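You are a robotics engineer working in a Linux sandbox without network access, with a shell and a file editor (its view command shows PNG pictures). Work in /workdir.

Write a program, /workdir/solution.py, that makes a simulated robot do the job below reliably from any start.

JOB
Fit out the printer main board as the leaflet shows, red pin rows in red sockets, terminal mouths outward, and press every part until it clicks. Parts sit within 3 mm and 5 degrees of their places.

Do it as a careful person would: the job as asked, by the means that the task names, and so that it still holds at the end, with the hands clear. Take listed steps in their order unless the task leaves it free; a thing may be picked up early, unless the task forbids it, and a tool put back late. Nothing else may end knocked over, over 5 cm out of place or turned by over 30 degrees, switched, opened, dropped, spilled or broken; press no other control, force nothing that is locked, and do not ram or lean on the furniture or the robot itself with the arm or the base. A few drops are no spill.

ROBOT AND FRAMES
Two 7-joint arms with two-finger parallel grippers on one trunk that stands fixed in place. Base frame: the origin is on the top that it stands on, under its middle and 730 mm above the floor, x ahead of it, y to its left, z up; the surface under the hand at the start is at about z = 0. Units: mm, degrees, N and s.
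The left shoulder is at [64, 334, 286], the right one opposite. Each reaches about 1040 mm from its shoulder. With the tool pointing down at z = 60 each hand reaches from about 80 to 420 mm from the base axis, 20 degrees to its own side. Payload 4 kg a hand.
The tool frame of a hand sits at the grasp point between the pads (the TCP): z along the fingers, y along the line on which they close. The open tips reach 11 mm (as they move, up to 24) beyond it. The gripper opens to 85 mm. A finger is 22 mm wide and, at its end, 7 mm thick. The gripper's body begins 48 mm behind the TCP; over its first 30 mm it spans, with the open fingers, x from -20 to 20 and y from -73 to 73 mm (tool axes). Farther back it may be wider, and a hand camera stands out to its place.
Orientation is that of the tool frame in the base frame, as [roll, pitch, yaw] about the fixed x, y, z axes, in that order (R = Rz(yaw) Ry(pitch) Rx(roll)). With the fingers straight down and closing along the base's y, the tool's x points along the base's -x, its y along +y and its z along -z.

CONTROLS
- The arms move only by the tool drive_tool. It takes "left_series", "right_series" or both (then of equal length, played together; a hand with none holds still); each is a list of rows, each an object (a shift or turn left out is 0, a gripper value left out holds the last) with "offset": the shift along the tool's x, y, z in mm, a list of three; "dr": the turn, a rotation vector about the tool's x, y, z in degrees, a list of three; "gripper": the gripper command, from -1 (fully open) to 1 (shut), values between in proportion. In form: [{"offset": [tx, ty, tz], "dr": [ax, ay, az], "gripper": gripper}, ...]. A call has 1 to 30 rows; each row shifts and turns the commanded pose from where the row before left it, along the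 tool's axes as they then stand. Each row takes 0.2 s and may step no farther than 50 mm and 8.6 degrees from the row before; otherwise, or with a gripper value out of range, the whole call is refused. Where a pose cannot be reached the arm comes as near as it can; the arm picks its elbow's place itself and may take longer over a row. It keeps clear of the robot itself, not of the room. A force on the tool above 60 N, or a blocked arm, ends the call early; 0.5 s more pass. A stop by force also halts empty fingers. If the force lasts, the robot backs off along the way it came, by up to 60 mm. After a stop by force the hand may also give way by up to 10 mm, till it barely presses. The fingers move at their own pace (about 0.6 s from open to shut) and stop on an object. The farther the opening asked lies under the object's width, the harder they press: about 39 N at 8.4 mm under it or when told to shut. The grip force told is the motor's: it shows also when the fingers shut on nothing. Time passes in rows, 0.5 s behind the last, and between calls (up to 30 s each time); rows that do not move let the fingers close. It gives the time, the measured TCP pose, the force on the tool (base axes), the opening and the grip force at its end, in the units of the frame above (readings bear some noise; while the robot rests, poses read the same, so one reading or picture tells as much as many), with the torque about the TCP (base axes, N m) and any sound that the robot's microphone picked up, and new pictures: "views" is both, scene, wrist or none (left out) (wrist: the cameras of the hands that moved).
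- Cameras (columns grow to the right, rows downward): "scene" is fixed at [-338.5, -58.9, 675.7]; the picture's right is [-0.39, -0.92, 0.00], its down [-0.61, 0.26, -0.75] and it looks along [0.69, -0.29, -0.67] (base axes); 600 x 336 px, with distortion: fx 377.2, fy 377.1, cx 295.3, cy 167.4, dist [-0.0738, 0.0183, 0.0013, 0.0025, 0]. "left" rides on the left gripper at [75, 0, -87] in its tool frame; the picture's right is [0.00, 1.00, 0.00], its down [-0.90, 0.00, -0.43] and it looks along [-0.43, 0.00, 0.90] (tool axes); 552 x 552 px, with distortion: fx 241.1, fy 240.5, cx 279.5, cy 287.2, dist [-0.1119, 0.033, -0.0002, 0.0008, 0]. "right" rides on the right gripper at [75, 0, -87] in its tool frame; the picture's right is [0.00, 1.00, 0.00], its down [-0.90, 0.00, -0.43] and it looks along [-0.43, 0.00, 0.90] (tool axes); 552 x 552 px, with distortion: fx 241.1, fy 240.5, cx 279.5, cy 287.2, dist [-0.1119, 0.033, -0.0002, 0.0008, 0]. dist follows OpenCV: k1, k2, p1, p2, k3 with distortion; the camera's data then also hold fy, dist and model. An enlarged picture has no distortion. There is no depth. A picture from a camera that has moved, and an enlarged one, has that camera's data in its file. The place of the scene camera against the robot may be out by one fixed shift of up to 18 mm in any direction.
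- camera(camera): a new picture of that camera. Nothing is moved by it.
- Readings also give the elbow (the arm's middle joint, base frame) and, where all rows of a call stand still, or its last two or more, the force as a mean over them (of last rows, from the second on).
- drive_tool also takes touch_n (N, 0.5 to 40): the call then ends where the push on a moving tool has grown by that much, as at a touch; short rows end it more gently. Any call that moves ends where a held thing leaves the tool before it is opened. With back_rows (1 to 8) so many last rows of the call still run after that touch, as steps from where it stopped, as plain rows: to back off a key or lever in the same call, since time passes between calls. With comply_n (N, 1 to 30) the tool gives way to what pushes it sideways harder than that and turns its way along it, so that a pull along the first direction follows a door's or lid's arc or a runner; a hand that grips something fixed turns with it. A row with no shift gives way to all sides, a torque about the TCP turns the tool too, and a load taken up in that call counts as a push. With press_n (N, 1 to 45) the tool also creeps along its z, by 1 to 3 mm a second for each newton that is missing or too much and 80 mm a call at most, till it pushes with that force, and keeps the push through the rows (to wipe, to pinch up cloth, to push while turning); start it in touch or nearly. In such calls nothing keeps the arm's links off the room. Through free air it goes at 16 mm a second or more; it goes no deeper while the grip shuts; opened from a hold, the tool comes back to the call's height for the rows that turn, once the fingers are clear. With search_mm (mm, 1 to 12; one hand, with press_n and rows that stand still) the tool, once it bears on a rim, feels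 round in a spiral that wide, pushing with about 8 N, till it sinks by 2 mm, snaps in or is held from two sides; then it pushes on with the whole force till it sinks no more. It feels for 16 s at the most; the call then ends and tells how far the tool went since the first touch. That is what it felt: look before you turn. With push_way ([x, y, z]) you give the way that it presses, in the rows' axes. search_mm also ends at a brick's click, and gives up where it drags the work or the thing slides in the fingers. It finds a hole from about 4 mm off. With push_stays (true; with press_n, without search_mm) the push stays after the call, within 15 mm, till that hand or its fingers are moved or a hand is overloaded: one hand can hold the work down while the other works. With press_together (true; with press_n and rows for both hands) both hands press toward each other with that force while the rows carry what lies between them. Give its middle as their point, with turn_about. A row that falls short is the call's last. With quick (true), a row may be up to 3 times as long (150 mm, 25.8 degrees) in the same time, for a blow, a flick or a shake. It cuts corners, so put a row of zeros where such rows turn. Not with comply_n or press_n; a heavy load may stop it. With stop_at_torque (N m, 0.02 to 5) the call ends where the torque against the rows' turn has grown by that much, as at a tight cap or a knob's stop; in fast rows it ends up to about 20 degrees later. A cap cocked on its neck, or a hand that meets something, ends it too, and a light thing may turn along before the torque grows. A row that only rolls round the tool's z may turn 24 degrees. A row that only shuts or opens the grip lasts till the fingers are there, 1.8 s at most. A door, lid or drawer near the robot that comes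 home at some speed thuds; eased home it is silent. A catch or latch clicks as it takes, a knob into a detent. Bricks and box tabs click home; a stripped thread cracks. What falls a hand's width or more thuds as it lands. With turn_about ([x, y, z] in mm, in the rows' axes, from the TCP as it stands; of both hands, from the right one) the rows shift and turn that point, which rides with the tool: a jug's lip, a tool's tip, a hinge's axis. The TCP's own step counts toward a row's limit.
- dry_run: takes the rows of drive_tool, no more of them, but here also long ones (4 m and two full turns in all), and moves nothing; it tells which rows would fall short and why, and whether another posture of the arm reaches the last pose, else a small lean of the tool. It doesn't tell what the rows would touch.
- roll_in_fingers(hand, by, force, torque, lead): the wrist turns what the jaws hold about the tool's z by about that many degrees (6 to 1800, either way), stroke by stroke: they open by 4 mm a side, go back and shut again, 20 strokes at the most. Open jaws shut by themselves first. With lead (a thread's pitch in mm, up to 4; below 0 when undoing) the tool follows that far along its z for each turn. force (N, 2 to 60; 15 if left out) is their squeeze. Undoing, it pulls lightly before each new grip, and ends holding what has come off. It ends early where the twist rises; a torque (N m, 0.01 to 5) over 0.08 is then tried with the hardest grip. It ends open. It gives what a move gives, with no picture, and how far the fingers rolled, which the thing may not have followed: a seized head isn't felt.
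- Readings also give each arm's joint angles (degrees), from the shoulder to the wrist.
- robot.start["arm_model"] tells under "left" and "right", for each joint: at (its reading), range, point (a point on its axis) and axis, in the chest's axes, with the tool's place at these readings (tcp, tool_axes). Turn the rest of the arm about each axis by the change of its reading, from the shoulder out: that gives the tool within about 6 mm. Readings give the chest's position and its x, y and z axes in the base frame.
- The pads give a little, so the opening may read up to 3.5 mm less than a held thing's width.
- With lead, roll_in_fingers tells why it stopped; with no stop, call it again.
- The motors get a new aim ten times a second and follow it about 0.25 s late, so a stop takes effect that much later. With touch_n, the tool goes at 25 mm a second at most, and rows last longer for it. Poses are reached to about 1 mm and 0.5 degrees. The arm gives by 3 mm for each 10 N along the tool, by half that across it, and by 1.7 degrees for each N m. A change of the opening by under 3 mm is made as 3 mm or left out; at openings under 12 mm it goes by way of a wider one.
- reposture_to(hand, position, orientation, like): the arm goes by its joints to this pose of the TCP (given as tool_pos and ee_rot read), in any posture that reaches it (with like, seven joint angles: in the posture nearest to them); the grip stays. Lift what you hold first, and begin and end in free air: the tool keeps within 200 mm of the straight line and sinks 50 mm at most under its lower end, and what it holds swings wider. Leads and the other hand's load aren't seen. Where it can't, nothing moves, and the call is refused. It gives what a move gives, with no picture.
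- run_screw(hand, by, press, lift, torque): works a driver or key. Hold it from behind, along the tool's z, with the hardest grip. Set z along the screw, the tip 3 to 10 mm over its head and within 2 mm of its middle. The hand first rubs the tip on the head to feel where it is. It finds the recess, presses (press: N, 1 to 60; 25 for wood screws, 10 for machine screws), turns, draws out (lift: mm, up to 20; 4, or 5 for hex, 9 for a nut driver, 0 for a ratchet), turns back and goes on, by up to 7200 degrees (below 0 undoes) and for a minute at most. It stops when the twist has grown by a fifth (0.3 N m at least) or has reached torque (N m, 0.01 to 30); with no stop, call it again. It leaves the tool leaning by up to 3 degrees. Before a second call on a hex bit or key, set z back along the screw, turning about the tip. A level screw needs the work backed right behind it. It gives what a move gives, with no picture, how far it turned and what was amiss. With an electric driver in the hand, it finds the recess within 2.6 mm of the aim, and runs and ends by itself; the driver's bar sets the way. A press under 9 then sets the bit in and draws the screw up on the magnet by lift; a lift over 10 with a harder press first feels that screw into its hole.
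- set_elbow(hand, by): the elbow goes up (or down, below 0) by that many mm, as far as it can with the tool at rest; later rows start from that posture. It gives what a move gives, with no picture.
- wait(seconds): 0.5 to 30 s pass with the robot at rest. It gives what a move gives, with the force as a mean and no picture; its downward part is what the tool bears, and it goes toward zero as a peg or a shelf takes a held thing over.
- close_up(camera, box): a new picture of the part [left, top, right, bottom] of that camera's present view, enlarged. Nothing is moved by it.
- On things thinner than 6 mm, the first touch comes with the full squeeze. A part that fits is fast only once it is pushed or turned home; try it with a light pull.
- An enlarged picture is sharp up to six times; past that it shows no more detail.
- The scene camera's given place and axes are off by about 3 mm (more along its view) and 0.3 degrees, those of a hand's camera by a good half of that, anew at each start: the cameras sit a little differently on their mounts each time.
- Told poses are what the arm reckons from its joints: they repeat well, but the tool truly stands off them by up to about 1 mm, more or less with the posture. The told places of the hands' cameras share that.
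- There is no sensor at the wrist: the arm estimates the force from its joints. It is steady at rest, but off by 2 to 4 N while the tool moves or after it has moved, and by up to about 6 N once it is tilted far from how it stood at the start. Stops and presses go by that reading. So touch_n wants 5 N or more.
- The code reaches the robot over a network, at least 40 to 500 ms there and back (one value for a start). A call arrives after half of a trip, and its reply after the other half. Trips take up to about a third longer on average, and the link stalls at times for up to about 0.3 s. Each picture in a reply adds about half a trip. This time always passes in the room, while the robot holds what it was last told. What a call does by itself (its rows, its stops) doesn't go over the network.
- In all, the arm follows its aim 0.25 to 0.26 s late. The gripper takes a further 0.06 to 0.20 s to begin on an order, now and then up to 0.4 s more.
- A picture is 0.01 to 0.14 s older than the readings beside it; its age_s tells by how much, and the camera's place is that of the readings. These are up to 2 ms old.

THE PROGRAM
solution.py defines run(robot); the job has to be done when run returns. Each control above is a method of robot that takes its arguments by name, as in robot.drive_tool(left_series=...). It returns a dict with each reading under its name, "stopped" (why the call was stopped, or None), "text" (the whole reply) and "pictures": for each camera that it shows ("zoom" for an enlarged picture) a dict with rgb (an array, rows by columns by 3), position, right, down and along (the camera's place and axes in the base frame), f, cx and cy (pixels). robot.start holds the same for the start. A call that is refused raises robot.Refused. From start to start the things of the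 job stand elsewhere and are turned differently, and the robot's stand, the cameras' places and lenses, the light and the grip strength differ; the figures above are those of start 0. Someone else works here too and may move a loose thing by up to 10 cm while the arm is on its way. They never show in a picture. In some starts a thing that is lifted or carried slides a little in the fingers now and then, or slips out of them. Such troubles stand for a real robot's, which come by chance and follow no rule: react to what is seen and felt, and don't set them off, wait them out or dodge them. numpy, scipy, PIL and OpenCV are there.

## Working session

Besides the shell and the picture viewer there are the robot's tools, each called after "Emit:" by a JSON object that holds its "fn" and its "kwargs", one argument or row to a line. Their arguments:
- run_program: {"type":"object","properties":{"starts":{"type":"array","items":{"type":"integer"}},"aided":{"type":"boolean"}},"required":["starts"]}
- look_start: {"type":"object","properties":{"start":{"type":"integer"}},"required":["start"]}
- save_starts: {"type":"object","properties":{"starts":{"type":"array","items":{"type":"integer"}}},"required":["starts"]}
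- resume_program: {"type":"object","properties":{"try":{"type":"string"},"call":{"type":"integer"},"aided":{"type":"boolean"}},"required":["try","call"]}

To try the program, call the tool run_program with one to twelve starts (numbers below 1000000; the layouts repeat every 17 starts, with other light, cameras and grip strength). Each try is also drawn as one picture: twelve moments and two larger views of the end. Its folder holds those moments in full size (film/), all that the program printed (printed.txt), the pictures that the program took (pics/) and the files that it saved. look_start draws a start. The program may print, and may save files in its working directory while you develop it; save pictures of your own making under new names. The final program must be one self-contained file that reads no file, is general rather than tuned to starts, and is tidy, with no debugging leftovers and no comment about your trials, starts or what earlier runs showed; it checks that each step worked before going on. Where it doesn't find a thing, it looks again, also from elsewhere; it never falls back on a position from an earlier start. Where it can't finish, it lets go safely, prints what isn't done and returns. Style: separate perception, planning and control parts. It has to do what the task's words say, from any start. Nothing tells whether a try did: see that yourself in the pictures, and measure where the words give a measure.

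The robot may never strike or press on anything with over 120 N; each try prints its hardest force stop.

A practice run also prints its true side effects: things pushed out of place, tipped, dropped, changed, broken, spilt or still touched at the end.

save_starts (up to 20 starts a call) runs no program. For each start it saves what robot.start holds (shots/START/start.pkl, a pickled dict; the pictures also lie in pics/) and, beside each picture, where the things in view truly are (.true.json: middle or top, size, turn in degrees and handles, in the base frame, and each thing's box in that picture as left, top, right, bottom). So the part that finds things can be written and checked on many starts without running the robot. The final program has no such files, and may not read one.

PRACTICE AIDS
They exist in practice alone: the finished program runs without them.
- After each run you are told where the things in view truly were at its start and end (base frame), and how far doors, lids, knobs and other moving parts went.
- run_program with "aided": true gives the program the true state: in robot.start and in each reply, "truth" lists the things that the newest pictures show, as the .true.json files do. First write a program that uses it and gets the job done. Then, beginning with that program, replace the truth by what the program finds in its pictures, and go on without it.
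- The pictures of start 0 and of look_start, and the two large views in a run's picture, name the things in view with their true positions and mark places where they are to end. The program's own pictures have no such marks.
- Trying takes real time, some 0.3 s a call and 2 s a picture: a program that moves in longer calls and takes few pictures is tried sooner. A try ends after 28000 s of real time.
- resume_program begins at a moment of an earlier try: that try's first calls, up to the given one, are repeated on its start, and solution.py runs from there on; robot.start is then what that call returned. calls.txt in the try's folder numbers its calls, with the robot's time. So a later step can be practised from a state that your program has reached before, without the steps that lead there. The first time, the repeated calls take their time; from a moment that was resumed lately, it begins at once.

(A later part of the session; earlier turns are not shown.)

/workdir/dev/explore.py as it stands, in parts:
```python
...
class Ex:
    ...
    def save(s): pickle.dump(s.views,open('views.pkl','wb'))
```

```bash
cd /workdir; cmp solution.py dev/solution_048.py && echo same; ls runs/048_start3067; ls runs/048_start3067/pics | tail -8; cat dev/t98.py; echo ------; cat dev/t94.py; echo -----; cat dev/t95.py; cat src/30_world.py
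```

```text
same
calls.txt
film
film.png
pics
printed.txt
solution.py
747_scene.json
747_scene.png
751_zoom.json
751_zoom.png
755_zoom.json
755_zoom.png
756_scene.json
756_scene.png
from t94 import *
import t95
mode=sys.argv[1]
def relax(w):
    if 'a' in mode: w.room=cell_boxes().grown(-3)+Boxes.spanning([(-2000,2000,-2000,2000,-50,0)])
    if 'b' in mode: w.things.remove(w.the(BRIDGE))
for side,yaw in ((1,-28),(1,62),(1,152),(1,242)):
    w,seat,p=setup((34,-64),turn(Z,yaw)@aligning(DRIVER.rests[side],Z)); relax(w); t0=time.time()
    print(mode,side,yaw,t95.solve(15,w,seat,p),'%.0fs'%(time.time()-t0),flush=True)
s,w,seat,p=t95.case(107); relax(w); print(mode,107,t95.solve(s,w,seat,p))
------
from top import *
import lib
np.set_printoptions(precision=1,suppress=True,linewidth=200)
def setup(place,R,kind=DRIVER,s=15):
    w=world(s); ds=w.all(DRIVER)
    if kind is DRIVER:
        for d,seat in zip(ds[1:],STEPS): w.note_home(seat,d,seat.poses[0])
        seat=STEPS[4]; p=ds[0]
    else:
        seat=[x for x in STEPS if x.kind is kind][0]; p=w.all(kind)[0]
        for st in STEPS[:STEPS.index(seat)]: w.note_home(st,w.loose(st.kind)[0],st.poses[0])
    p.pose=w.fallen(kind,lying(kind,R,(*place,0)))
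    return w,seat,p
if __name__=='__main__':
  for side,rest in list(enumerate(DRIVER.rests))[1:3]:
    for yaw in (-28,62,152,242):
        w,seat,p=setup((34,-64),turn(Z,yaw)@aligning(rest,Z)); c=Crew(Fake(15),w); t0=time.time()
        t=Planner(c,seat).next_transfer(); print(side,rest,yaw,p.middle,t and desc(t),'%.0fs'%(time.time()-t0),flush=True)
-----
from top import *
import lib
np.set_printoptions(precision=0,suppress=True,linewidth=200)
def case(i):
    rng=np.random.default_rng(i); s=int(rng.choice([0,1,2,3,4,5,6,7,8,9,10,11,12,14,15]))
    k=int(rng.choice([0,2,4,4,5,6,7,8,9,11])); seat=STEPS[k]; kind=seat.kind; w=world(s)
    for st in STEPS[:k]:
        if w.loose(st.kind): w.note_home(st,w.loose(st.kind)[0],st.poses[0])
    if not w.loose(kind): return None
    p=w.loose(kind)[0]
    for other in w.loose(kind)[1:]: w.things.remove(other)
    wb=w.the(WORK_BOARD); 
    while True:
        uv=rng.uniform((-330,-180),(300,190)); spot=apply(wb.pose,(*uv,0))
        R=turn(Z,rng.uniform(0,360))@aligning(kind.rests[rng.integers(len(kind.rests))],Z)
        p.pose=w.fallen(kind,lying(kind,R,spot))
        real=w.solids(p)+w.leaflet.grown(-3)+cell_boxes().grown(-4)+Boxes.column(64,-334,46,0,300)
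        lv=w.level_under(p.solid.corners())
        if lv.min()==lv.max() and p.solid.at(shift(z=1.5)).clearances(real).min()>0.3: break
    return s,w,seat,p
def solve(s,w,seat,p,verbose=False):
    c=Crew(Fake(s),w); out=[]
    for n in range(8):
        for lw in LEEWAYS:
            w.leeway=lw; t=Planner(c,seat).next_transfer()
            if t: break
        if not t: return False,out
        out.append(('L%.0f '%lw if lw else '')+('' if t.part.kind is seat.kind else t.part.kind.name+' ')+desc(t))
        if t.seat: return True,out
        t.part.pose=w.settled(t.part.kind,w.fallen(t.part.kind,t.goal))
    return False,out+['LOOP']
if __name__=='__main__':
    a=sys.argv[1:]; ids=range(*map(int,a[1:])) if a[0]=='r' else map(int,a)
    for i in ids:
        x=case(i)
        if not x: continue
        s,w,seat,p=x; m=apply(inverse(BENCH),p.middle); t0=time.time(); ok,out=solve(*x)
        print(i,'OK ' if ok else 'BAD',s,seat.kind.name.replace(' ','_'),'%.0f %.0f %.0f'%tuple(m),'%.0fs'%(time.time()-t0),' | '.join(out),flush=True)
# ======================================================================
# Perception: what is known of the bench
# ======================================================================

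LOOSE_THINGS_TOP = 36.0


class Thing:
    """A thing of a known kind at a known pose."""

    def __init__(self, kind, pose):
        self.kind, self.pose = kind, pose
        self.seat = None            # the seat that it has been put into

    @property
    def middle(self):
        return apply(self.pose, self.kind.shape.middle)

    @property
    def solid(self):
        return self.kind.solid.at(self.pose)


class World:
    """The things found so far, and the room that is kept clear of for want of a closer look."""

    def __init__(self):
        self.cell, self.bench = cell_boxes(), Boxes.spanning([(-2000, 2000, -2000, 2000, -50, 0)])
        self.unexplored = Boxes.spanning([(-900, 900, -900, 900, 0, 100), (220, 900, -900, 900, 0, SURVEY_HEIGHT - 50)])
        self.leaflet = Boxes()
        self.leeway = 0.0           # by which the margins of cell, leaflet and work board are cut, if there is no other way
        self.things = []

    def all(self, kind):
        return [thing for thing in self.things if thing.kind is kind]

    def the(self, kind):
        return next(iter(self.all(kind)), None)

    def loose(self, *kinds):
        """The parts that are still to be fitted, or those of some kinds."""
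        return [thing for thing in self.things if thing.kind in (kinds or KIT) and not thing.seat]

    @contextlib.contextmanager
    def supposing(self, part, pose):
        """For planning ahead: as if a part lay elsewhere."""
        real, part.pose = part.pose, pose
        yield
        part.pose = real

    def standing_in(self, seat, highest):
        """A loose part that is at its place in a seat and no higher above it than given, with its pose on the carrier."""
        for part, place in itertools.product(self.loose(seat.kind), seat.poses):
            aside, height = misplacement(seat.kind, inverse(self.the(seat.carrier).pose @ place) @ part.pose)
            if aside < 2.5 and -2.5 < height < highest:
                return part, place
        return None

    def note_home(self, seat, part, place):
        part.pose, part.seat = self.the(seat.carrier).pose @ place, seat

    def missing(self):
        return {kind for kind in KIT if len(self.all(kind)) < KIT.count(kind)}

    def put(self, thing, pose):
        """Note where a thing is; what is seated on it goes along."""
        for rider in self.things:
            if rider.seat and rider.seat.carrier is thing.kind:
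                self.put(rider, pose @ inverse(thing.pose) @ rider.pose)
        thing.pose = pose
        if thing not in self.things:
            self.things.append(thing)

    def solids(self, *without):
        return sum((thing.solid for thing in self.things if thing not in without), Boxes())

    def lookalikes(self, colours):
        """The known things, but of the large ones, on which a part may have fallen, only the pieces of some colours."""
        large = [thing for thing in self.things if thing.kind in (BOARD, BRIDGE)]
        return sum((thing.kind.shape.boxes[np.isin(thing.kind.shape.colours, colours)].at(thing.pose) for thing in large),
                   self.solids(self.the(WORK_BOARD), *large))

    def margin(self, thing):
        """What is added to a thing for all that is not known exactly; none can be spared between the two fuses."""
        if thing.seat and thing.kind is RED_FUSE and self.loose(YELLOW_FUSE):
            return -SIDE_GAP - 0.5, -1.0, -1.5
        return (1.5 - self.leeway, 1.5 - self.leeway, 0) if thing.kind is WORK_BOARD else 0.8

    def obstacles(self, *without):
        fixed = self.bench + (self.cell + self.leaflet).grown(-self.leeway)
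        return sum((thing.solid.grown(self.margin(thing)) for thing in self.things if thing not in without), fixed)

    def level_under(self, points):
        """The height of the bench, or of the work board on it, under each point."""
        local = apply(inverse(self.the(WORK_BOARD).pose), points)
        return WORK_BOARD_SIZE[2] * np.all(np.abs(local[..., :2]) < np.array(WORK_BOARD_SIZE[:2]) / 2, axis=-1)

    def fallen(self, kind, T):
        """The pose in which a part comes to lie that is let go of at the pose T."""
        flat = laid_flat(kind, T)
        corners = kind.shape.boxes.at(flat).corners()
        return moved(flat, (self.level_under(corners.mean(axis=0)) - corners[:, 2].min()) * Z)

    def settled(self, kind, T):
        """A seen pose, laid exactly on one of the kind's sides and on a level of the bench if it nearly is."""
        flat = laid_flat(kind, T)
        if np.radians(angle_between(flat, T)) * kind.shape.radius > 1.6:
            return T
        lowest = kind.shape.boxes.at(flat).corners()[:, 2].min()
        level = min((0, WORK_BOARD_SIZE[2]), key=lambda z: abs(z - lowest))
        return moved(flat, (level - lowest) * Z) if abs(level - lowest) < 3 else flat

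    def settle(self):
        for part in self.loose():
            part.pose = self.settled(part.kind, part.pose)


def misplacement(kind, T):
    """For a part at the pose T in its seat's frame: how far its lower corners are beside their places, and above them."""
    corners = np.array(list(itertools.product((-1, 1), (-1, 1), [0]))) * kind.shape.high
    off = apply(T, corners) - corners
    return np.linalg.norm(off[:, :2], axis=1).max(), max(T[2, 3], off[:, 2].max() - 1)


def laid_flat(kind, T):
    """A pose, tipped about the thing's middle onto the nearest of its sides."""
    middle = apply(T, kind.shape.middle)
    sides = [*kind.rests, *(side for side in kind.unsteady if T[2, :3] @ side > 0.95)]
    up = max((T[:3, :3] @ side for side in sides), key=lambda way: way[2])
    return shift(*middle) @ frame(aligning(up, Z)) @ shift(*-middle) @ T
```

View /workdir/runs/048_start3067/film.png

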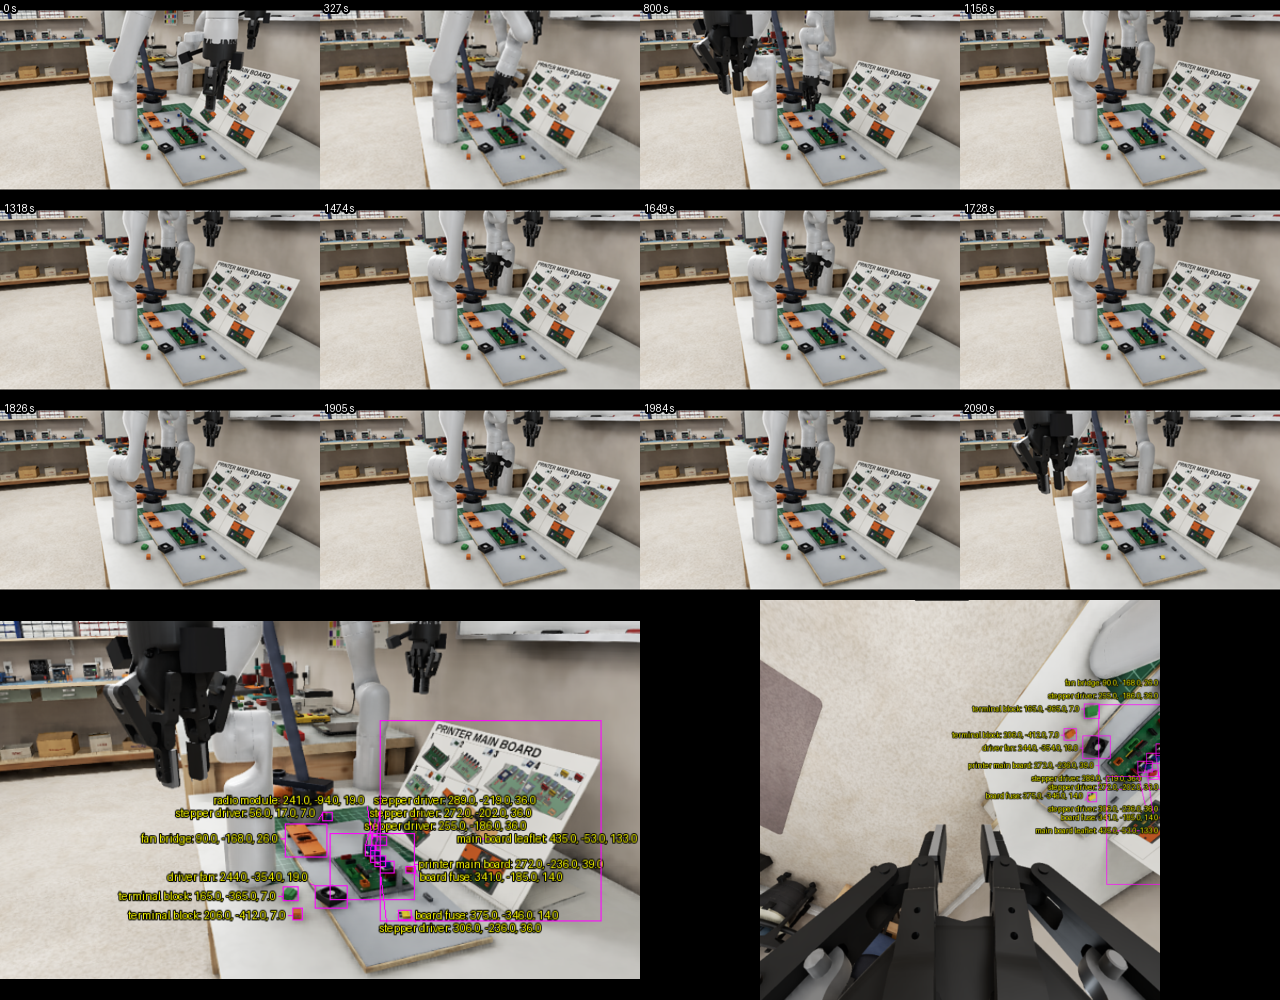

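```bash
cd /workdir/runs/048_start3067; python3 - <<'E'
from PIL import Image,ImageDraw
import glob,json
fs=sorted(glob.glob('pics/*zoom.png'))+sorted(glob.glob('pics/*left.png'))+sorted(glob.glob('pics/*right.png'))
fs=sorted(fs); print(len(fs)); print([f[5:] for f in fs if int(f[5:8])>400])
E
grep -n "def cell_boxes" -A22 /workdir/src/*.py; grep -n "def hand_boxes" -B22 -A22 /workdir/src/10_robot.py; sed -n '440,500p' calls.txt | tr '\n' ';'
```

```text
135
['403_zoom.png', '411_zoom.png', '420_zoom.png', '429_zoom.png', '434_zoom.png', '439_zoom.png', '445_zoom.png', '451_zoom.png', '456_zoom.png', '462_zoom.png', '469_zoom.png', '474_zoom.png', '479_zoom.png', '485_zoom.png', '489_zoom.png', '495_zoom.png', '501_zoom.png', '505_zoom.png', '510_zoom.png', '518_zoom.png', '522_zoom.png', '529_zoom.png', '536_zoom.png', '541_zoom.png', '545_zoom.png', '551_zoom.png', '556_zoom.png', '563_zoom.png', '571_zoom.png', '576_zoom.png', '582_zoom.png', '589_zoom.png', '594_zoom.png', '601_zoom.png', '609_zoom.png', '615_zoom.png', '619_zoom.png', '626_zoom.png', '630_zoom.png', '634_zoom.png', '642_zoom.png', '647_zoom.png', '652_zoom.png', '658_zoom.png', '663_zoom.png', '668_zoom.png', '674_zoom.png', '679_zoom.png', '685_zoom.png', '693_zoom.png', '699_zoom.png', '704_zoom.png', '712_zoom.png', '717_zoom.png', '722_zoom.png', '728_zoom.png', '732_zoom.png', '738_zoom.png', '746_zoom.png', '751_zoom.png', '755_zoom.png']
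/workdir/src/10_robot.py:58:def cell_boxes():
/workdir/src/10_robot.py-59-    """The wall, the shelf on it with its brace, the next bench and the trunk."""
/workdir/src/10_robot.py-60-    wall = Boxes.spanning([(-1500, 1500, WALL_CLEAR_TO, 900, -100, 1500), (-1500, -295, 80, 900, 735, 1500),
/workdir/src/10_robot.py-61-                           (-1500, -335, 140, 900, 600, 735), (-1500, -335, -320, 900, -100, 350)]).at(BENCH)
/workdir/src/10_robot.py-62-    pole = Boxes.spanning([(-24, 24, -24, 24, 0, 660), (-70, 90, -90, 90, 620, 800)])
/workdir/src/10_robot.py-63-    trunk = (Boxes.column(0, 0, 50, 0, 80) + Boxes.spanning([(-100, 80, -32, 32, 76, 112)])
/workdir/src/10_robot.py-64-             + pole.at(frame(turn(Y, -14), (0, 0, 100))))
/workdir/src/10_robot.py-65-    return wall + trunk.grown(5)
/workdir/src/10_robot.py-66-
/workdir/src/10_robot.py-67-
32-    tip = max(tip_reach(narrow), tip_reach(wide))
33-    return Boxes.spanning(both_sides([(-PAD_HALF_WIDTH, PAD_HALF_WIDTH, narrow / 2, wide / 2 + PAD_THICKNESS,
34-                                       tip_reach(wide) - PAD_LENGTH, tip)]))
35-
36-
37-def finger_boxes(narrow, wide=None):
38-    wide = narrow if wide is None else wide
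39-    tip, inner, outer = tip_reach(narrow), narrow / 2, wide / 2
40-    return pad_boxes(narrow, wide) + Boxes.spanning(both_sides([
41-        (-7.5, 7.5, inner + 7, outer + 13.5, tip - 40, tip - 6.5),
42-        (-14.5, 14.5, inner, outer + 20, tip - 62, tip_reach(wide) - 36),
43-        (-14.5, 14.5, inner, outer + 33, tip - 62, tip_reach(wide) - 43)]))
44-
45-
46-HAND_BODY = Boxes.spanning([
47-    (-20, 20, -56, 56, -75, -37), (-20, 20, -73, 73, -100, -50),
48-    (-38, 38, -27, 27, -260, -98), (-27, 27, -38, 38, -260, -98),
49-    (-56, -30, -14, 14, -123, -81), (63, 100, -15, 15, -118, -80),
50-    (30, 80, -46, 46, -172, -105)]).grown(4)
51-HAND_BALLS = np.array([(0, 0, -235, 45), (20, 0, -160, 68), (0, 0, -85, 75), (82, 0, -98, 28), (0, 0, -15, 50)], float)
52-
53-
54:def hand_boxes(narrow, wide=None):
55-    return finger_boxes(narrow, wide) + HAND_BODY
56-
57-
58-def cell_boxes():
59-    """The wall, the shelf on it with its brace, the next bench and the trunk."""
60-    wall = Boxes.spanning([(-1500, 1500, WALL_CLEAR_TO, 900, -100, 1500), (-1500, -295, 80, 900, 735, 1500),
61-                           (-1500, -335, 140, 900, 600, 735), (-1500, -335, -320, 900, -100, 350)]).at(BENCH)
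62-    pole = Boxes.spanning([(-24, 24, -24, 24, 0, 660), (-70, 90, -90, 90, 620, 800)])
63-    trunk = (Boxes.column(0, 0, 50, 0, 80) + Boxes.spanning([(-100, 80, -32, 32, 76, 112)])
64-             + pole.at(frame(turn(Y, -14), (0, 0, 100))))
65-    return wall + trunk.grown(5)
66-
67-
440 1037.9 s camera;441 1040.6 s reposture_to;442 1045.5 s reposture_to;443 1048.0 s reposture_to;444 1048.1 s close_up;445 1051.1 s reposture_to;446 1053.4 s reposture_to;447 1055.5 s reposture_to;448 1058.4 s reposture_to;449 1058.5 s close_up;450 1060.5 s camera;451 1090.7 s camera;452 1093.7 s reposture_to;453 1097.0 s reposture_to;454 1099.2 s reposture_to;455 1099.4 s close_up;456 1099.7 s camera;457 1102.9 s reposture_to;458 1105.7 s reposture_to;459 1105.9 s close_up;460 1112.8 s reposture_to;461 1115.5 s reposture_to;462 1120.7 s reposture_to;463 1122.2 s reposture_to;464 1124.2 s reposture_to;465 1124.3 s close_up;466 1126.2 s camera;467 1156.4 s camera;468 1159.2 s reposture_to;469 1164.1 s reposture_to;470 1165.4 s reposture_to;471 1165.5 s close_up;472 1165.9 s camera;473 1169.1 s reposture_to;474 1171.8 s reposture_to;475 1171.9 s close_up;476 1174.4 s reposture_to;477 1177.7 s reposture_to;478 1179.9 s reposture_to;479 1181.6 s reposture_to;480 1181.7 s close_up;481 1183.7 s camera;482 1213.9 s camera;483 1216.8 s reposture_to;484 1218.4 s reposture_to;485 1219.9 s reposture_to;486 1221.9 s reposture_to;487 1224.1 s reposture_to;488 1224.2 s close_up;489 1224.5 s camera;490 1232.6 s reposture_to;491 1237.1 s reposture_to;492 1237.3 s close_up;493 1247.8 s reposture_to;494 1250.3 s reposture_to;495 1254.2 s reposture_to;496 1258.9 s reposture_to;497 1261.6 s reposture_to;498 1263.6 s reposture_to;499 1263.7 s close_up;500 1265.2 s camera;
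```

```bash
cd /workdir; cat src/50_grips.py; cat dev/top.py
```

```text
# ======================================================================
# Planning: grips
# ======================================================================

SIDE_GAP = 3.0          # between each pad and the part, on the way in and out
TIPS = (0, 6, 12)       # degrees by which a part may be left to drop onto its side


class Grip:
    """A part's pose in the tool frame, with the opening in the grip and on the way in."""

    def __init__(self, hold, width, opening, square):
        self.hold, self.tool, self.width, self.opening = hold, inverse(hold), width, opening
        self.square = square        # whether the pads lie flat on two of the part's sides

    def hand(self, picking):
        """The room that the hand takes as it closes on the part, or as it lets go of it."""
        return hand_boxes(self.width, self.opening if picking else self.width + 2 * SIDE_GAP)

    def squeezed(self, hold, middle):
        """The pose in the tool frame that a part takes as the pads close on it: square with them, and midway between."""
        R = aligning(hold[:3, :3] @ self.hold[1, :3], Y) @ hold[:3, :3]
        return frame(R, np.where(Y, apply(self.hold, middle), apply(hold, middle)) - R @ middle)


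class Grips:
    """Many ways in which the pads can take a kind of part.

    Each has a cost that grows as the pads hold less surely, the tool's slant from the part's axis, and a family of
    grips that differ from it only by a shift.
    """

    def __init__(self, kind, rows, square):
        rows = [(frame(turn(Z, roll)) @ holds, *rest) for holds, *rest in rows for roll in (0, 180)]
        self.holds, self.widths, self.openings, self.costs, self.slants = map(np.concatenate, zip(*rows))
        self.families = np.repeat(np.arange(len(rows)), [len(row[0]) for row in rows])
        self.kind, self.square, self.tools, self.every = kind, square, np.linalg.inv(self.holds), np.arange(len(self.holds))

    def __getitem__(self, i):
        return Grip(self.holds[i], self.widths[i], self.openings[i], self.square)

    def by_width(self, which):
        """Masks that split some grips into groups of one width, each with one of its grips."""
        sizes = self.widths[which] + 1j * self.openings[which]
        return [(sizes == size, self[which[i]]) for size, i in zip(*np.unique(sizes, return_index=True))]

    def heights(self, which, ups):
        """For some grips and upward ways in the part's frame, how far above the part's origin each box of the hand is."""
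        result = np.zeros((len(which), len(hand_boxes(0))))
        for some, grip in self.by_width(which):
            holds, boxes = self.holds[which[some]], grip.hand(False)
            up = (holds[:, :3, :3] @ np.broadcast_to(ups, (len(which), 3))[some, :, None])[..., 0]
            result[some] = up @ boxes.middle.T - np.abs(up) @ boxes.half.T - np.sum(up * holds[:, :3, 3], axis=1)[:, None]
        return result

    def on_sides(self):
        """For each side that the part may lie on in the open: each grip's cost of taking it, and of setting it down.

        It may be set down a little tipped, which spares the hand some lean; its upward way then comes third.
        """
        corners, ahead, result = self.kind.solid.corners(), self.tools[:, :3, 2], []
        for rest in self.kind.rests:
            away = unit(ahead - np.outer(ahead @ rest, rest))
            ups, costs = np.array([unit(rest - np.tan(np.radians(tip)) * away) for tip in TIPS]), []
            for tip, up in zip(TIPS, ups):
                room = self.heights(self.every, up) - (up @ corners.T).min(axis=1)[:, None]
                room[:, :2] -= 1
                costs.append(crowding_cost(np.minimum(room, 6)) + lean_cost(-np.sum(ahead * up, axis=1)) + (tip / 10) ** 2)
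            result.append((costs[0], np.min(costs, axis=0), ups[np.argmin(costs, axis=0), self.every]))
        return result

    def crowding(self, which, pose, obstacles, picking, way=Z):
        """For some grips on the part at a pose, a cost for the hand's nearness to things on its way in or out."""
        costs = np.zeros(len(which))
        near = obstacles[obstacles.distances(pose[:3, 3])[0] < 330]
        for group, grip in self.by_width(which):
            boxes = grip.hand(picking)
            for height in (0, 12, 30):
                some = np.nonzero(group & np.isfinite(costs))[0]
                room = boxes.at(moved(pose, height * way) @ self.tools[which[some]]).clearances(near, 6)
                costs[some] = np.maximum(costs[some], crowding_cost(room.reshape(len(some), len(boxes))))
        return costs

    def best_of_families(self, which, costs, count):
        """The places in a selection of grips of the few cheapest ones in each family, the cheapest first."""
        order = np.lexsort((costs, self.families[which]))
        families = self.families[which[order]]
        order = order[(np.arange(len(order)) - np.searchsorted(families, families) < count) & np.isfinite(costs[order])]
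        return order[np.argsort(costs[order])]


def lean_cost(uprightness):
    """A cost for the tool's lean, from its cosine."""
    return (np.degrees(np.arccos(np.clip(uprightness, -1, 1))) / 58) ** 6


def crowding_cost(room):
    """From the room that each box of a hand has (pads first), a cost, which is endless if they would touch."""
    pads, rest = room[:, :2].min(axis=1), room[:, 2:].min(axis=1)
    return np.where((pads > 0.3) & (rest > 1.5), 0.8 / np.maximum(pads + 0.5, 0.1) + 2.5 / np.maximum(rest, 0.1), np.inf)


def from_side(kind, closing, angle):
    """The grips that close along one of the part's axes and come from one direction."""
    across, corners, cell = np.cross(closing, Z), kind.solid.corners(), max(0.5, kind.shape.radius / 80)
    a, z = np.meshgrid(*(np.arange((corners @ way).min() + cell / 2, (corners @ way).max(), cell) for way in (across, Z)))
    cells = a.reshape(-1, 1) * across + z.reshape(-1, 1) * Z
    thickness, firm = (np.max((boxes.distances(cells) == 0) * 2 * (boxes.half @ closing), axis=1)
                       for boxes in (kind.solid, kind.body))
    ahead = turn(closing, angle) @ -Z
    side = np.cross(closing, ahead)
    s, t = cells @ side, cells @ ahead
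    first, last = t[thickness > 0].min(), t[thickness > 0].max()
    middles, tips = np.arange(-26, 27, 2.0), np.arange(first + 2, min(last + 2, first + 26), 1.0)

    def under_pad(weights, margin):
        return (weights * (np.abs(s - middles[:, None]) < PAD_HALF_WIDTH + margin)) @ (t[:, None] < tips + margin)

    width, patch, deep, lever = np.zeros((4, len(middles), len(tips)))
    for level in np.unique(thickness[thickness > 0]):
        met, face = under_pad(1.0 * (thickness == level), 1.7) > 0, 1.0 * (firm > level - 0.5)
        count = under_pad(face, -1)
        width[met], patch[met], deep[met] = level, count[met] * cell ** 2, under_pad(face, -3)[met] * cell ** 2
        lever[met] = (under_pad(face * (cells @ across), -1) / np.maximum(count, 1))[met]
    i, j = np.nonzero((patch > 5) & (width < FULL_OPENING - 10))
    holds = np.tile(frame(np.stack([side, closing, ahead])), (len(i), 1, 1))
    holds[:, 0, 3], holds[:, 2, 3] = -middles[i], tip_reach(width[i, j]) - tips[j]
    centring = (middles[i] - kind.shape.middle @ side) / PAD_HALF_WIDTH
    costs = 45 / (patch + deep)[i, j] + (lever[i, j] / 5) ** 2 + 0.5 * centring ** 2
    return holds, width[i, j], np.full(len(i), thickness.max() + 2 * SIDE_GAP), costs, np.full(len(i), abs(angle))


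@functools.cache
def grips_of(kind):
    """The grips that lie flat on two sides of a kind of part."""
    return Grips(kind, [from_side(kind, closing, angle) for closing in (X, Y) for angle in np.arange(-172.5, 181, 7.5)], True)


def rough_grips(part):
    """Grips from all around on a part as it lies, also over its edges, which do to get it out of a corner."""
    kind, up, rows = part.kind, part.pose[2, :3], []
    level = kind.shape.boxes.at(part.pose).corners()[:, 2].min()
    points, flat = kind.shape.skin[0], min(np.eye(3), key=lambda axis: abs(axis @ up))
    start = np.degrees(np.arctan2(*(part.pose[:3, :3] @ flat)[1::-1]))
    for yaw, tilt, lean in itertools.product(range(0, 180, 15), (0, -12, 12, -24, 24), range(-60, 61, 12)):
        R = turn(Z, start + yaw) @ turn(X, 180 + tilt) @ turn(Y, lean)
        p = (apply(part.pose, points) - part.middle) @ R
        spread = np.abs(p[:, 1]).max() + SIDE_GAP + PAD_THICKNESS
        deepest = (part.middle[2] - level - 1 - spread * abs(R[2, 1]) - PAD_HALF_WIDTH * abs(R[2, 0])) / -R[2, 2]
        found = []
        for aside, less, gap in itertools.product((0, -6, 6), (0, 4), (SIDE_GAP, SIDE_GAP / 2)):
            tip = min(deepest + aside * R[2, 0] / -R[2, 2], p[:, 2].max(), p[:, 2].min() + 24) - less
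            under = p[(np.abs(p[:, 0] - aside) < PAD_HALF_WIDTH - 1) & (p[:, 2] < tip - 0.7)]
            if len(under) < len(p) / 3:
                continue
            low, high = under[:, 1].min(), under[:, 1].max()
            ends = under[under[:, 1] > high - 0.8], under[under[:, 1] < low + 0.8]
            if min((end @ R[2]).max() for end in ends) + part.middle[2] < level + 2.8:
                continue        # a pad would ride up over so low an edge
            skew, middle = np.degrees(np.arccos(unit(ends[0].mean(axis=0) - ends[1].mean(axis=0))[1])), (low + high) / 2
            width = 2 * np.ceil(np.abs(p[:, 1] - middle).max())
            tool = frame(R, part.middle + R @ (aside, middle, tip - tip_reach(width)))
            cost = (skew / 18) ** 2 + len(p) / len(under) + (tilt / 15) ** 2 + 3 / gap + (min(yaw % 90, -yaw % 90) / 25) ** 2
            if skew < 35 and width + 2 * gap < FULL_OPENING:
                found.append((inverse(tool) @ part.pose, width, width + 2 * gap, cost, 90))
        if found:
            rows.append([np.array(column) for column in zip(*found)])
    return Grips(kind, rows, False) if rows else None


@functools.cache
def seat_grips(seat, pose_index):
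    """The grips whose pads stay clear of the bare carrier when a part is in a seat, and their costs."""
    grips, pose = grips_of(seat.kind), seat.poses[pose_index]
    which = np.nonzero(grips.slants <= seat.slant)[0]
    solid = seat.carrier.solid.grown(0.8) + Boxes.spanning([(-200, 200, -200, 200, -20, 0)])
    room = np.full((len(which), 3), 6.0)
    for some, grip in grips.by_width(which):
        room[some, :2] = grip.hand(False)[:2].at(pose @ grips.tools[which[some]]).clearances(solid, 6).reshape(-1, 2)
    costs = crowding_cost(room) + (grips.slants[which] / 16) ** 2 + 0.5 * (grips.slants[which] > 0)
    return which[np.isfinite(costs)], costs[np.isfinite(costs)]
from t_plan import *
def top(w,centre,r=110,size=500,extra=None):
    im=np.full((size,size,3),235,np.uint8); k=size/2/r
    def px(p): q=apply(inverse(BENCH),p); return np.stack([(q[...,0]-centre[0])*k+size/2,size/2-(q[...,1]-centre[1])*k],-1)
    def draw(B,col,fill=True):
        for i in range(len(B)):
            h=cv2.convexHull(px(B[i:i+1].corners()).astype(np.float32)).astype(np.int32)
            cv2.fillPoly(im,[h],col) if fill else cv2.polylines(im,[h],True,col,1)
    draw(w.the(WORK_BOARD).solid[:1],(200,200,200)); draw(w.the(WORK_BOARD).solid[1:],(120,120,120)); draw(w.leaflet[:1],(255,200,200),False)
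    low=w.leaflet[:1].corners(); low=low[low[:,2]<60]; cv2.polylines(im,[cv2.convexHull(px(low).astype(np.float32)).astype(np.int32)],True,(255,0,0),1)
    C={RED:(0,0,220),YELLOW:(0,210,230),LIME:(60,200,60),GREEN:(40,100,20),ORANGE:(0,120,255),BLUE:(255,100,0),NAVY:(120,30,0),BLACK:(20,20,20),GREY:(130,130,130),WHITE:(255,255,255),GOLD:(0,170,200)}
    for t in w.things:
        if t.kind is WORK_BOARD: continue
        B=t.kind.shape.boxes.at(t.pose)
        for i in np.argsort([B[i:i+1].corners()[:,2].max() for i in range(len(B))]): draw(B[i:i+1],C[t.kind.shape.colours[i]])
    if extra is not None: draw(extra,(200,0,200),False)
    for g in range(-300,900,50):
        cv2.putText(im,str(g),(int((g-centre[0])*k+size/2),size-4),0,0.4,(0,0,0)); cv2.putText(im,str(g),(2,int(size/2-(g-centre[1])*k)),0,0.4,(0,0,0))
    return im
if __name__=='__main__':
    ims=[]
    for s,kind,i in ((2,YELLOW_FUSE,0),(11,YELLOW_FUSE,0),(11,RED_FUSE,0),(15,RED_FUSE,0),(9,DRIVER,None),(4,RED_FUSE,0)):
        w=world(s); p=w.all(kind)[i] if i is not None else max(w.all(kind),key=lambda t:apply(inverse(BENCH),t.middle)[1])
        im=top(w,apply(inverse(BENCH),p.middle),90,460); cv2.putText(im,'%s %s z%.0f'%(s,kind.name,p.middle[2]),(40,16),0,0.6,(0,0,0),2); ims.append(im)
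    cv2.imwrite('/workdir/dev/o.png',np.vstack([np.hstack(ims[:3]),np.hstack(ims[3:])]))
```

```bash
cd /workdir/runs/048_start3067; python3 - <<'E'
from PIL import Image,ImageDraw
ids=[395,403,411,420,429,434,439,445,451,456,462,469]
import glob
fs=sorted(glob.glob('pics/*zoom.png')); fs=[f for f in fs if int(f[5:8])>380][:12]
W=Image.new('RGB',(1600,1200))
for i,f in enumerate(fs):
    c=Image.open(f).resize((400,400),Image.LANCZOS); ImageDraw.Draw(c).text((4,4),f,fill='red'); W.paste(c,(i%4*400,i//4*400))
W.save('/workdir/v/o.png')
E
```

```text
(no output)
```

View /workdir/v/o.png

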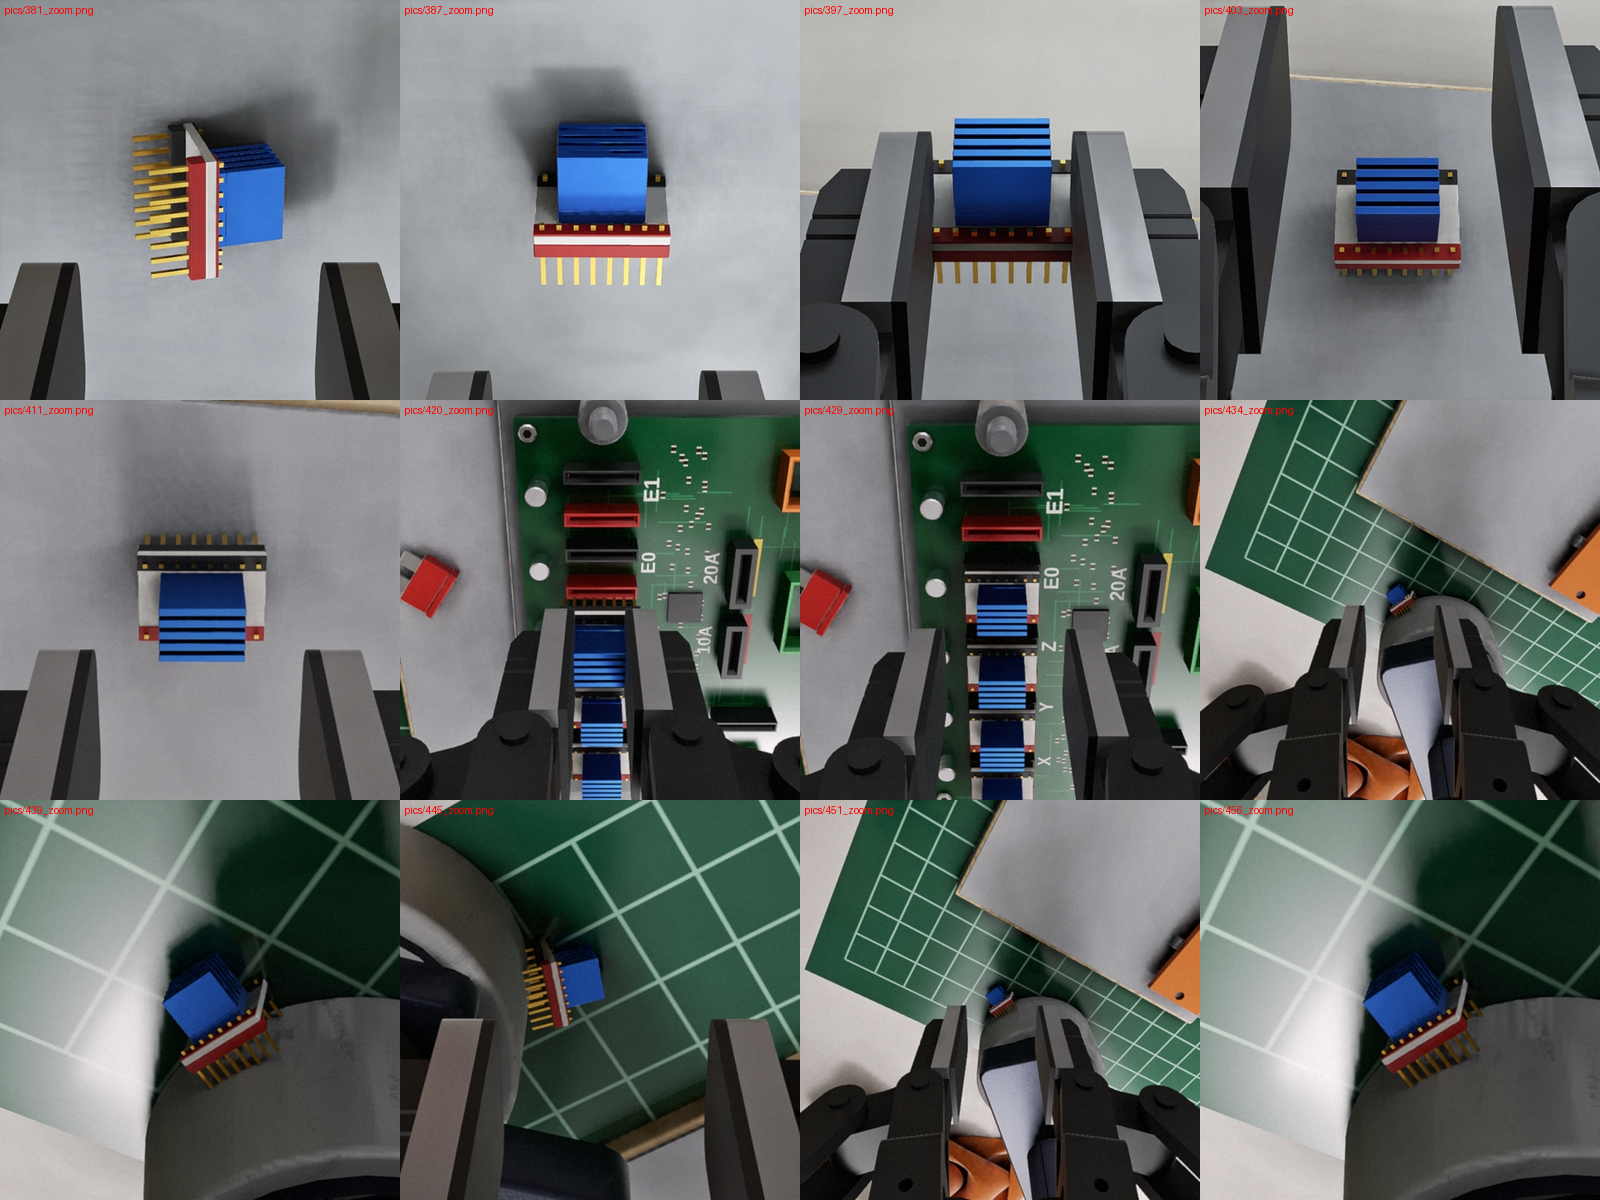

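```bash
cd /workdir; sed -n 1,110p src/20_view.py; cat runs/048_start3067/pics/445_zoom.json; cat src/05_boxes.py; grep -n "trunk" -l dev/t*.py | head
```

```text
# ======================================================================
# Perception: pictures and colours
# ======================================================================

# colour: hue, its spread, least saturation, least brightness
HUES = {RED: (0, 11, 0.32, 0.07), ORANGE: (23.5, 11.5, 0.28, 0.08), YELLOW: (50, 11, 0.36, 0.20),
        GOLD: (42, 14, 0.33, 0.08), LIME: (125, 16, 0.28, 0.07), GREEN: (137, 25, 0.17, 0.04),
        BLUE: (218, 15, 0.50, 0.08), NAVY: (225, 16, 0.31, 0.08)}


def ramp(value, middle, width):
    return np.clip((value - middle) / width + 0.5, 0, 1)


class View:
    """A picture without distortion, with the pose of the camera that took it."""

    def __init__(self, picture):
        self.rgb, self.f, self.centre = picture["rgb"], float(picture["f"]), np.array([picture["cx"], picture["cy"]], float)
        axes = np.stack([picture["right"], picture["down"], picture["along"]], axis=1)
        self.pose = frame(Rotation.from_matrix(axes).as_matrix(), picture["position"])
        self.arms = Boxes()         # all of the robot that may show

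    @property
    def eye(self):
        return self.pose[:3, 3]

    def local(self, points):
        return (np.asarray(points, float) - self.eye) @ self.pose[:3, :3]

    def project(self, points):
        p = self.local(points)
        return self.centre + self.f * p[..., :2] / np.maximum(p[..., 2:], 1e-3)

    def rays(self, pixels):
        xy = (np.asarray(pixels, float) - self.centre) / self.f
        return unit(np.concatenate([xy, np.ones(xy.shape[:-1] + (1,))], axis=-1) @ self.pose[:3, :3].T)

    def on_level(self, pixels, z):
        """Where the pixels' rays meet the level z."""
        rays = self.rays(pixels)
        return self.eye + rays * ((z - self.eye[2]) / np.minimum(rays[..., 2:], -1e-3))

    def inside(self, pixels, border=0):
        rows, columns = self.rgb.shape[:2]
        u, v = pixels[..., 0], pixels[..., 1]
        return (u >= border) & (v >= border) & (u <= columns - 1 - border) & (v <= rows - 1 - border)

    def scale(self, point):
        """Pixels to the millimetre at a point."""
        return self.f / self.local(point)[..., 2]

    def covered(self, boxes):
        """Mask of the pixels that boxes in front of the camera cover."""
        rows, columns = self.rgb.shape[:2]
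        pixels = np.stack(np.meshgrid(np.arange(1, columns, 3), np.arange(1, rows, 3)), axis=-1)
        rays = self.rays(pixels.reshape(-1, 2))
        mask = np.zeros(len(rays), bool)
        for i, (middle, half) in enumerate(zip(boxes.middle - self.eye, boxes.half)):
            toward = np.nonzero((rays @ middle) ** 2 >= middle @ middle - half @ half)[0]
            mask[toward] |= np.isfinite(boxes[[i]].entries(self.eye, rays[toward])[:, 0])
        return cv2.resize(mask.reshape(pixels.shape[:2]).astype(np.uint8), (columns, rows), interpolation=cv2.INTER_NEAREST) > 0

    def smooth(self):
        """The picture with less grain, and with its light parts at a standard brightness."""
        picture = cv2.GaussianBlur(self.rgb.astype(np.float32) / 255, (0, 0), 0.7)
        return picture * np.float32(np.clip(0.75 / np.percentile(picture[::4, ::4].max(axis=2), 80), 0.85, 1.5))

    def sample(self, picture, points):
        """A picture's values where points in space show, and whether they show in it at all."""
        pixels = self.project(points)
        shown = self.inside(pixels) & (self.local(points)[..., 2] > 10)
        u, v = np.moveaxis(np.where(shown[..., None], pixels + 0.5, 0).astype(int), -1, 0)
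        return picture[v, u], shown


class HandView(View):
    """A view from a hand's camera, whose told pose is corrected for how the camera sits on its mount."""

    def __init__(self, picture, mount_error, opening, hand=None):
        super().__init__(picture)
        self.hand, self.told, self.tool = hand, self.pose, self.pose @ inverse(CAMERA_MOUNT)
        self.arms = self.fingers = finger_boxes(opening).grown(0.4).at(self.tool)
        self.correct(mount_error)

    def correct(self, mount_error):
        self.pose = self.told @ mount_error


def undistorted(picture):
    lens = np.array([[picture["f"], 0, picture["cx"]], [0, picture["f"], picture["cy"]], [0, 0, 1]], float)
    return {**picture, "rgb": cv2.undistort(picture["rgb"], lens, np.array(picture["dist"], float))}


def likeness(rgb, colour):
    """From 0 to 1, how much each pixel looks like a colour."""
    hsv = cv2.cvtColor(np.ascontiguousarray(rgb, np.float32).reshape(-1, 1, 3), cv2.COLOR_RGB2HSV)
    hue, saturation, value = np.moveaxis(hsv.reshape(np.shape(rgb)), -1, 0)
    if colour in HUES:
        middle, spread, pale, dark = HUES[colour]
        if colour in (ORANGE, YELLOW):
            hue = hue - 20 * (np.minimum(value, 0.82) - 0.65)       # these turn yellower in bright light
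        off = np.abs((hue - middle + 180) % 360 - 180)
        return ramp(-off, -spread, 6) * ramp(saturation, pale, 0.16) * ramp(value, dark, dark)
    if colour == BLACK:
        return ramp(-value, -0.40, 0.16) * ramp(-saturation * value, -0.09, 0.06)
    return ramp(-saturation, -0.24, 0.12) * ramp(value, 0.3 if colour == GREY else 0.42, 0.2)


{"position": [32.3, 156.2, 262.8], "right": [0.9663, 0.2575, -0.0011], "down": [0.2327, -0.8714, 0.432], "along": [0.1103, -0.4177, -0.9019], "f": 1427.9, "cx": 273.2, "cy": 168.4, "age_s": 0.031}class Boxes:
    """A set of oriented boxes: middles, rotations and half sizes."""

    def __init__(self, middle=(), rotation=(), half=()):
        self.middle = np.asarray(middle, float).reshape(-1, 3)
        self.rotation = np.asarray(rotation, float).reshape(-1, 3, 3)
        self.half = np.asarray(half, float).reshape(-1, 3)

    @classmethod
    def spanning(cls, spans):
        """From rows of (x0, x1, y0, y1, z0, z1)."""
        s = np.sort(np.asarray(spans, float).reshape(-1, 3, 2), axis=2)
        return cls(s.mean(axis=2), np.tile(np.eye(3), (len(s), 1, 1)), (s[:, :, 1] - s[:, :, 0]) / 2)

    @classmethod
    def column(cls, x, y, radius, z0, z1):
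        """Four crossed boxes that cover an upright cylinder."""
        half = [radius, radius * np.sin(np.pi / 8), (z1 - z0) / 2]
        return cls([[x, y, (z0 + z1) / 2]] * 4, turns(2, np.arange(4) * np.pi / 4), [half] * 4)

    def __len__(self):
        return len(self.middle)

    def __add__(self, other):
        return Boxes(np.vstack([self.middle, other.middle]), np.vstack([self.rotation, other.rotation]),
                     np.vstack([self.half, other.half]))

    def __getitem__(self, which):
        return Boxes(self.middle[which], self.rotation[which], self.half[which])

    def at(self, T):
        """The boxes carried to a pose, or to each of a stack of poses."""
        T = np.asarray(T).reshape(-1, 1, 4, 4)
        R = T[..., :3, :3]
        middle = (R @ self.middle[..., None])[..., 0] + T[..., :3, 3]
        return Boxes(middle, R @ self.rotation, np.tile(self.half, (len(T), 1)))

    def grown(self, by):
        return Boxes(self.middle, self.rotation, self.half + by)

    def corners(self):
        signs = np.array(list(itertools.product((-1, 1), repeat=3)))
        local = signs[None] * self.half[:, None]
        return (local @ self.rotation.transpose(0, 2, 1) + self.middle[:, None]).reshape(-1, 3)

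    def distances(self, points):
        """Distance of each point to each box (zero inside)."""
        points = np.reshape(points, (-1, 3))
        local = (points[None] - self.middle[:, None]) @ self.rotation
        return np.linalg.norm(np.maximum(np.abs(local) - self.half[:, None], 0), axis=2).T

    def clearances(self, other, far=20.0):
        """For each of these boxes, its least gap to the others (below 0 if they overlap), up to far."""
        result = np.full(len(self), float(far))
        if not len(other) or not len(self):
            return result
        reach = np.linalg.norm(self.half, axis=1)
        i, j = np.nonzero(other.distances(self.middle) < reach[:, None] + far)
        if not len(i):
            return result
        back = self.rotation[i].transpose(0, 2, 1)
        R = back @ other.rotation[j]
        t = (back @ (other.middle[j] - self.middle[i])[..., None])[..., 0]
        a, b, size = self.half[i], other.half[j], np.abs(R)
        gap = np.maximum((np.abs(t) - a - (size @ b[..., None])[..., 0]).max(axis=1),
                         (np.abs(t[:, None] @ R) - a[:, None] @ size - b[:, None])[:, 0].max(axis=1))
        n, p = [1, 2, 0], [2, 0, 1]
        cross = (np.abs(t[:, p, None] * R[:, n] - t[:, n, None] * R[:, p])
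                 - a[:, n, None] * size[:, p] - a[:, p, None] * size[:, n]
                 - b[:, None, n] * size[:, :, p] - b[:, None, p] * size[:, :, n])
        length = np.sqrt(np.maximum(1 - R ** 2, 0))
        cross = np.where(length > 0.02, cross / np.maximum(length, 0.02), -np.inf)
        np.minimum.at(result, i, np.maximum(gap, cross.max(axis=(1, 2))))
        return result

    def entries(self, origin, directions):
        """Where rays origin + t * direction enter each box: t (inf if they miss), rays by boxes."""
        start = ((origin - self.middle)[:, None] @ self.rotation)
        way = directions[None] @ self.rotation
        with np.errstate(divide="ignore", invalid="ignore"):
            step = 1 / np.where(np.abs(way) < 1e-9, 1e-9, way)
        centre, spread = -start * step, np.abs(step) * self.half[:, None]
        near, far = centre - spread, centre + spread
        near = np.maximum(np.maximum(near[..., 0], near[..., 1]), near[..., 2])
        far = np.minimum(np.minimum(far[..., 0], far[..., 1]), far[..., 2])
        return np.where((near < far) & (near > 0), near, np.inf).T


dev/t12.py
```

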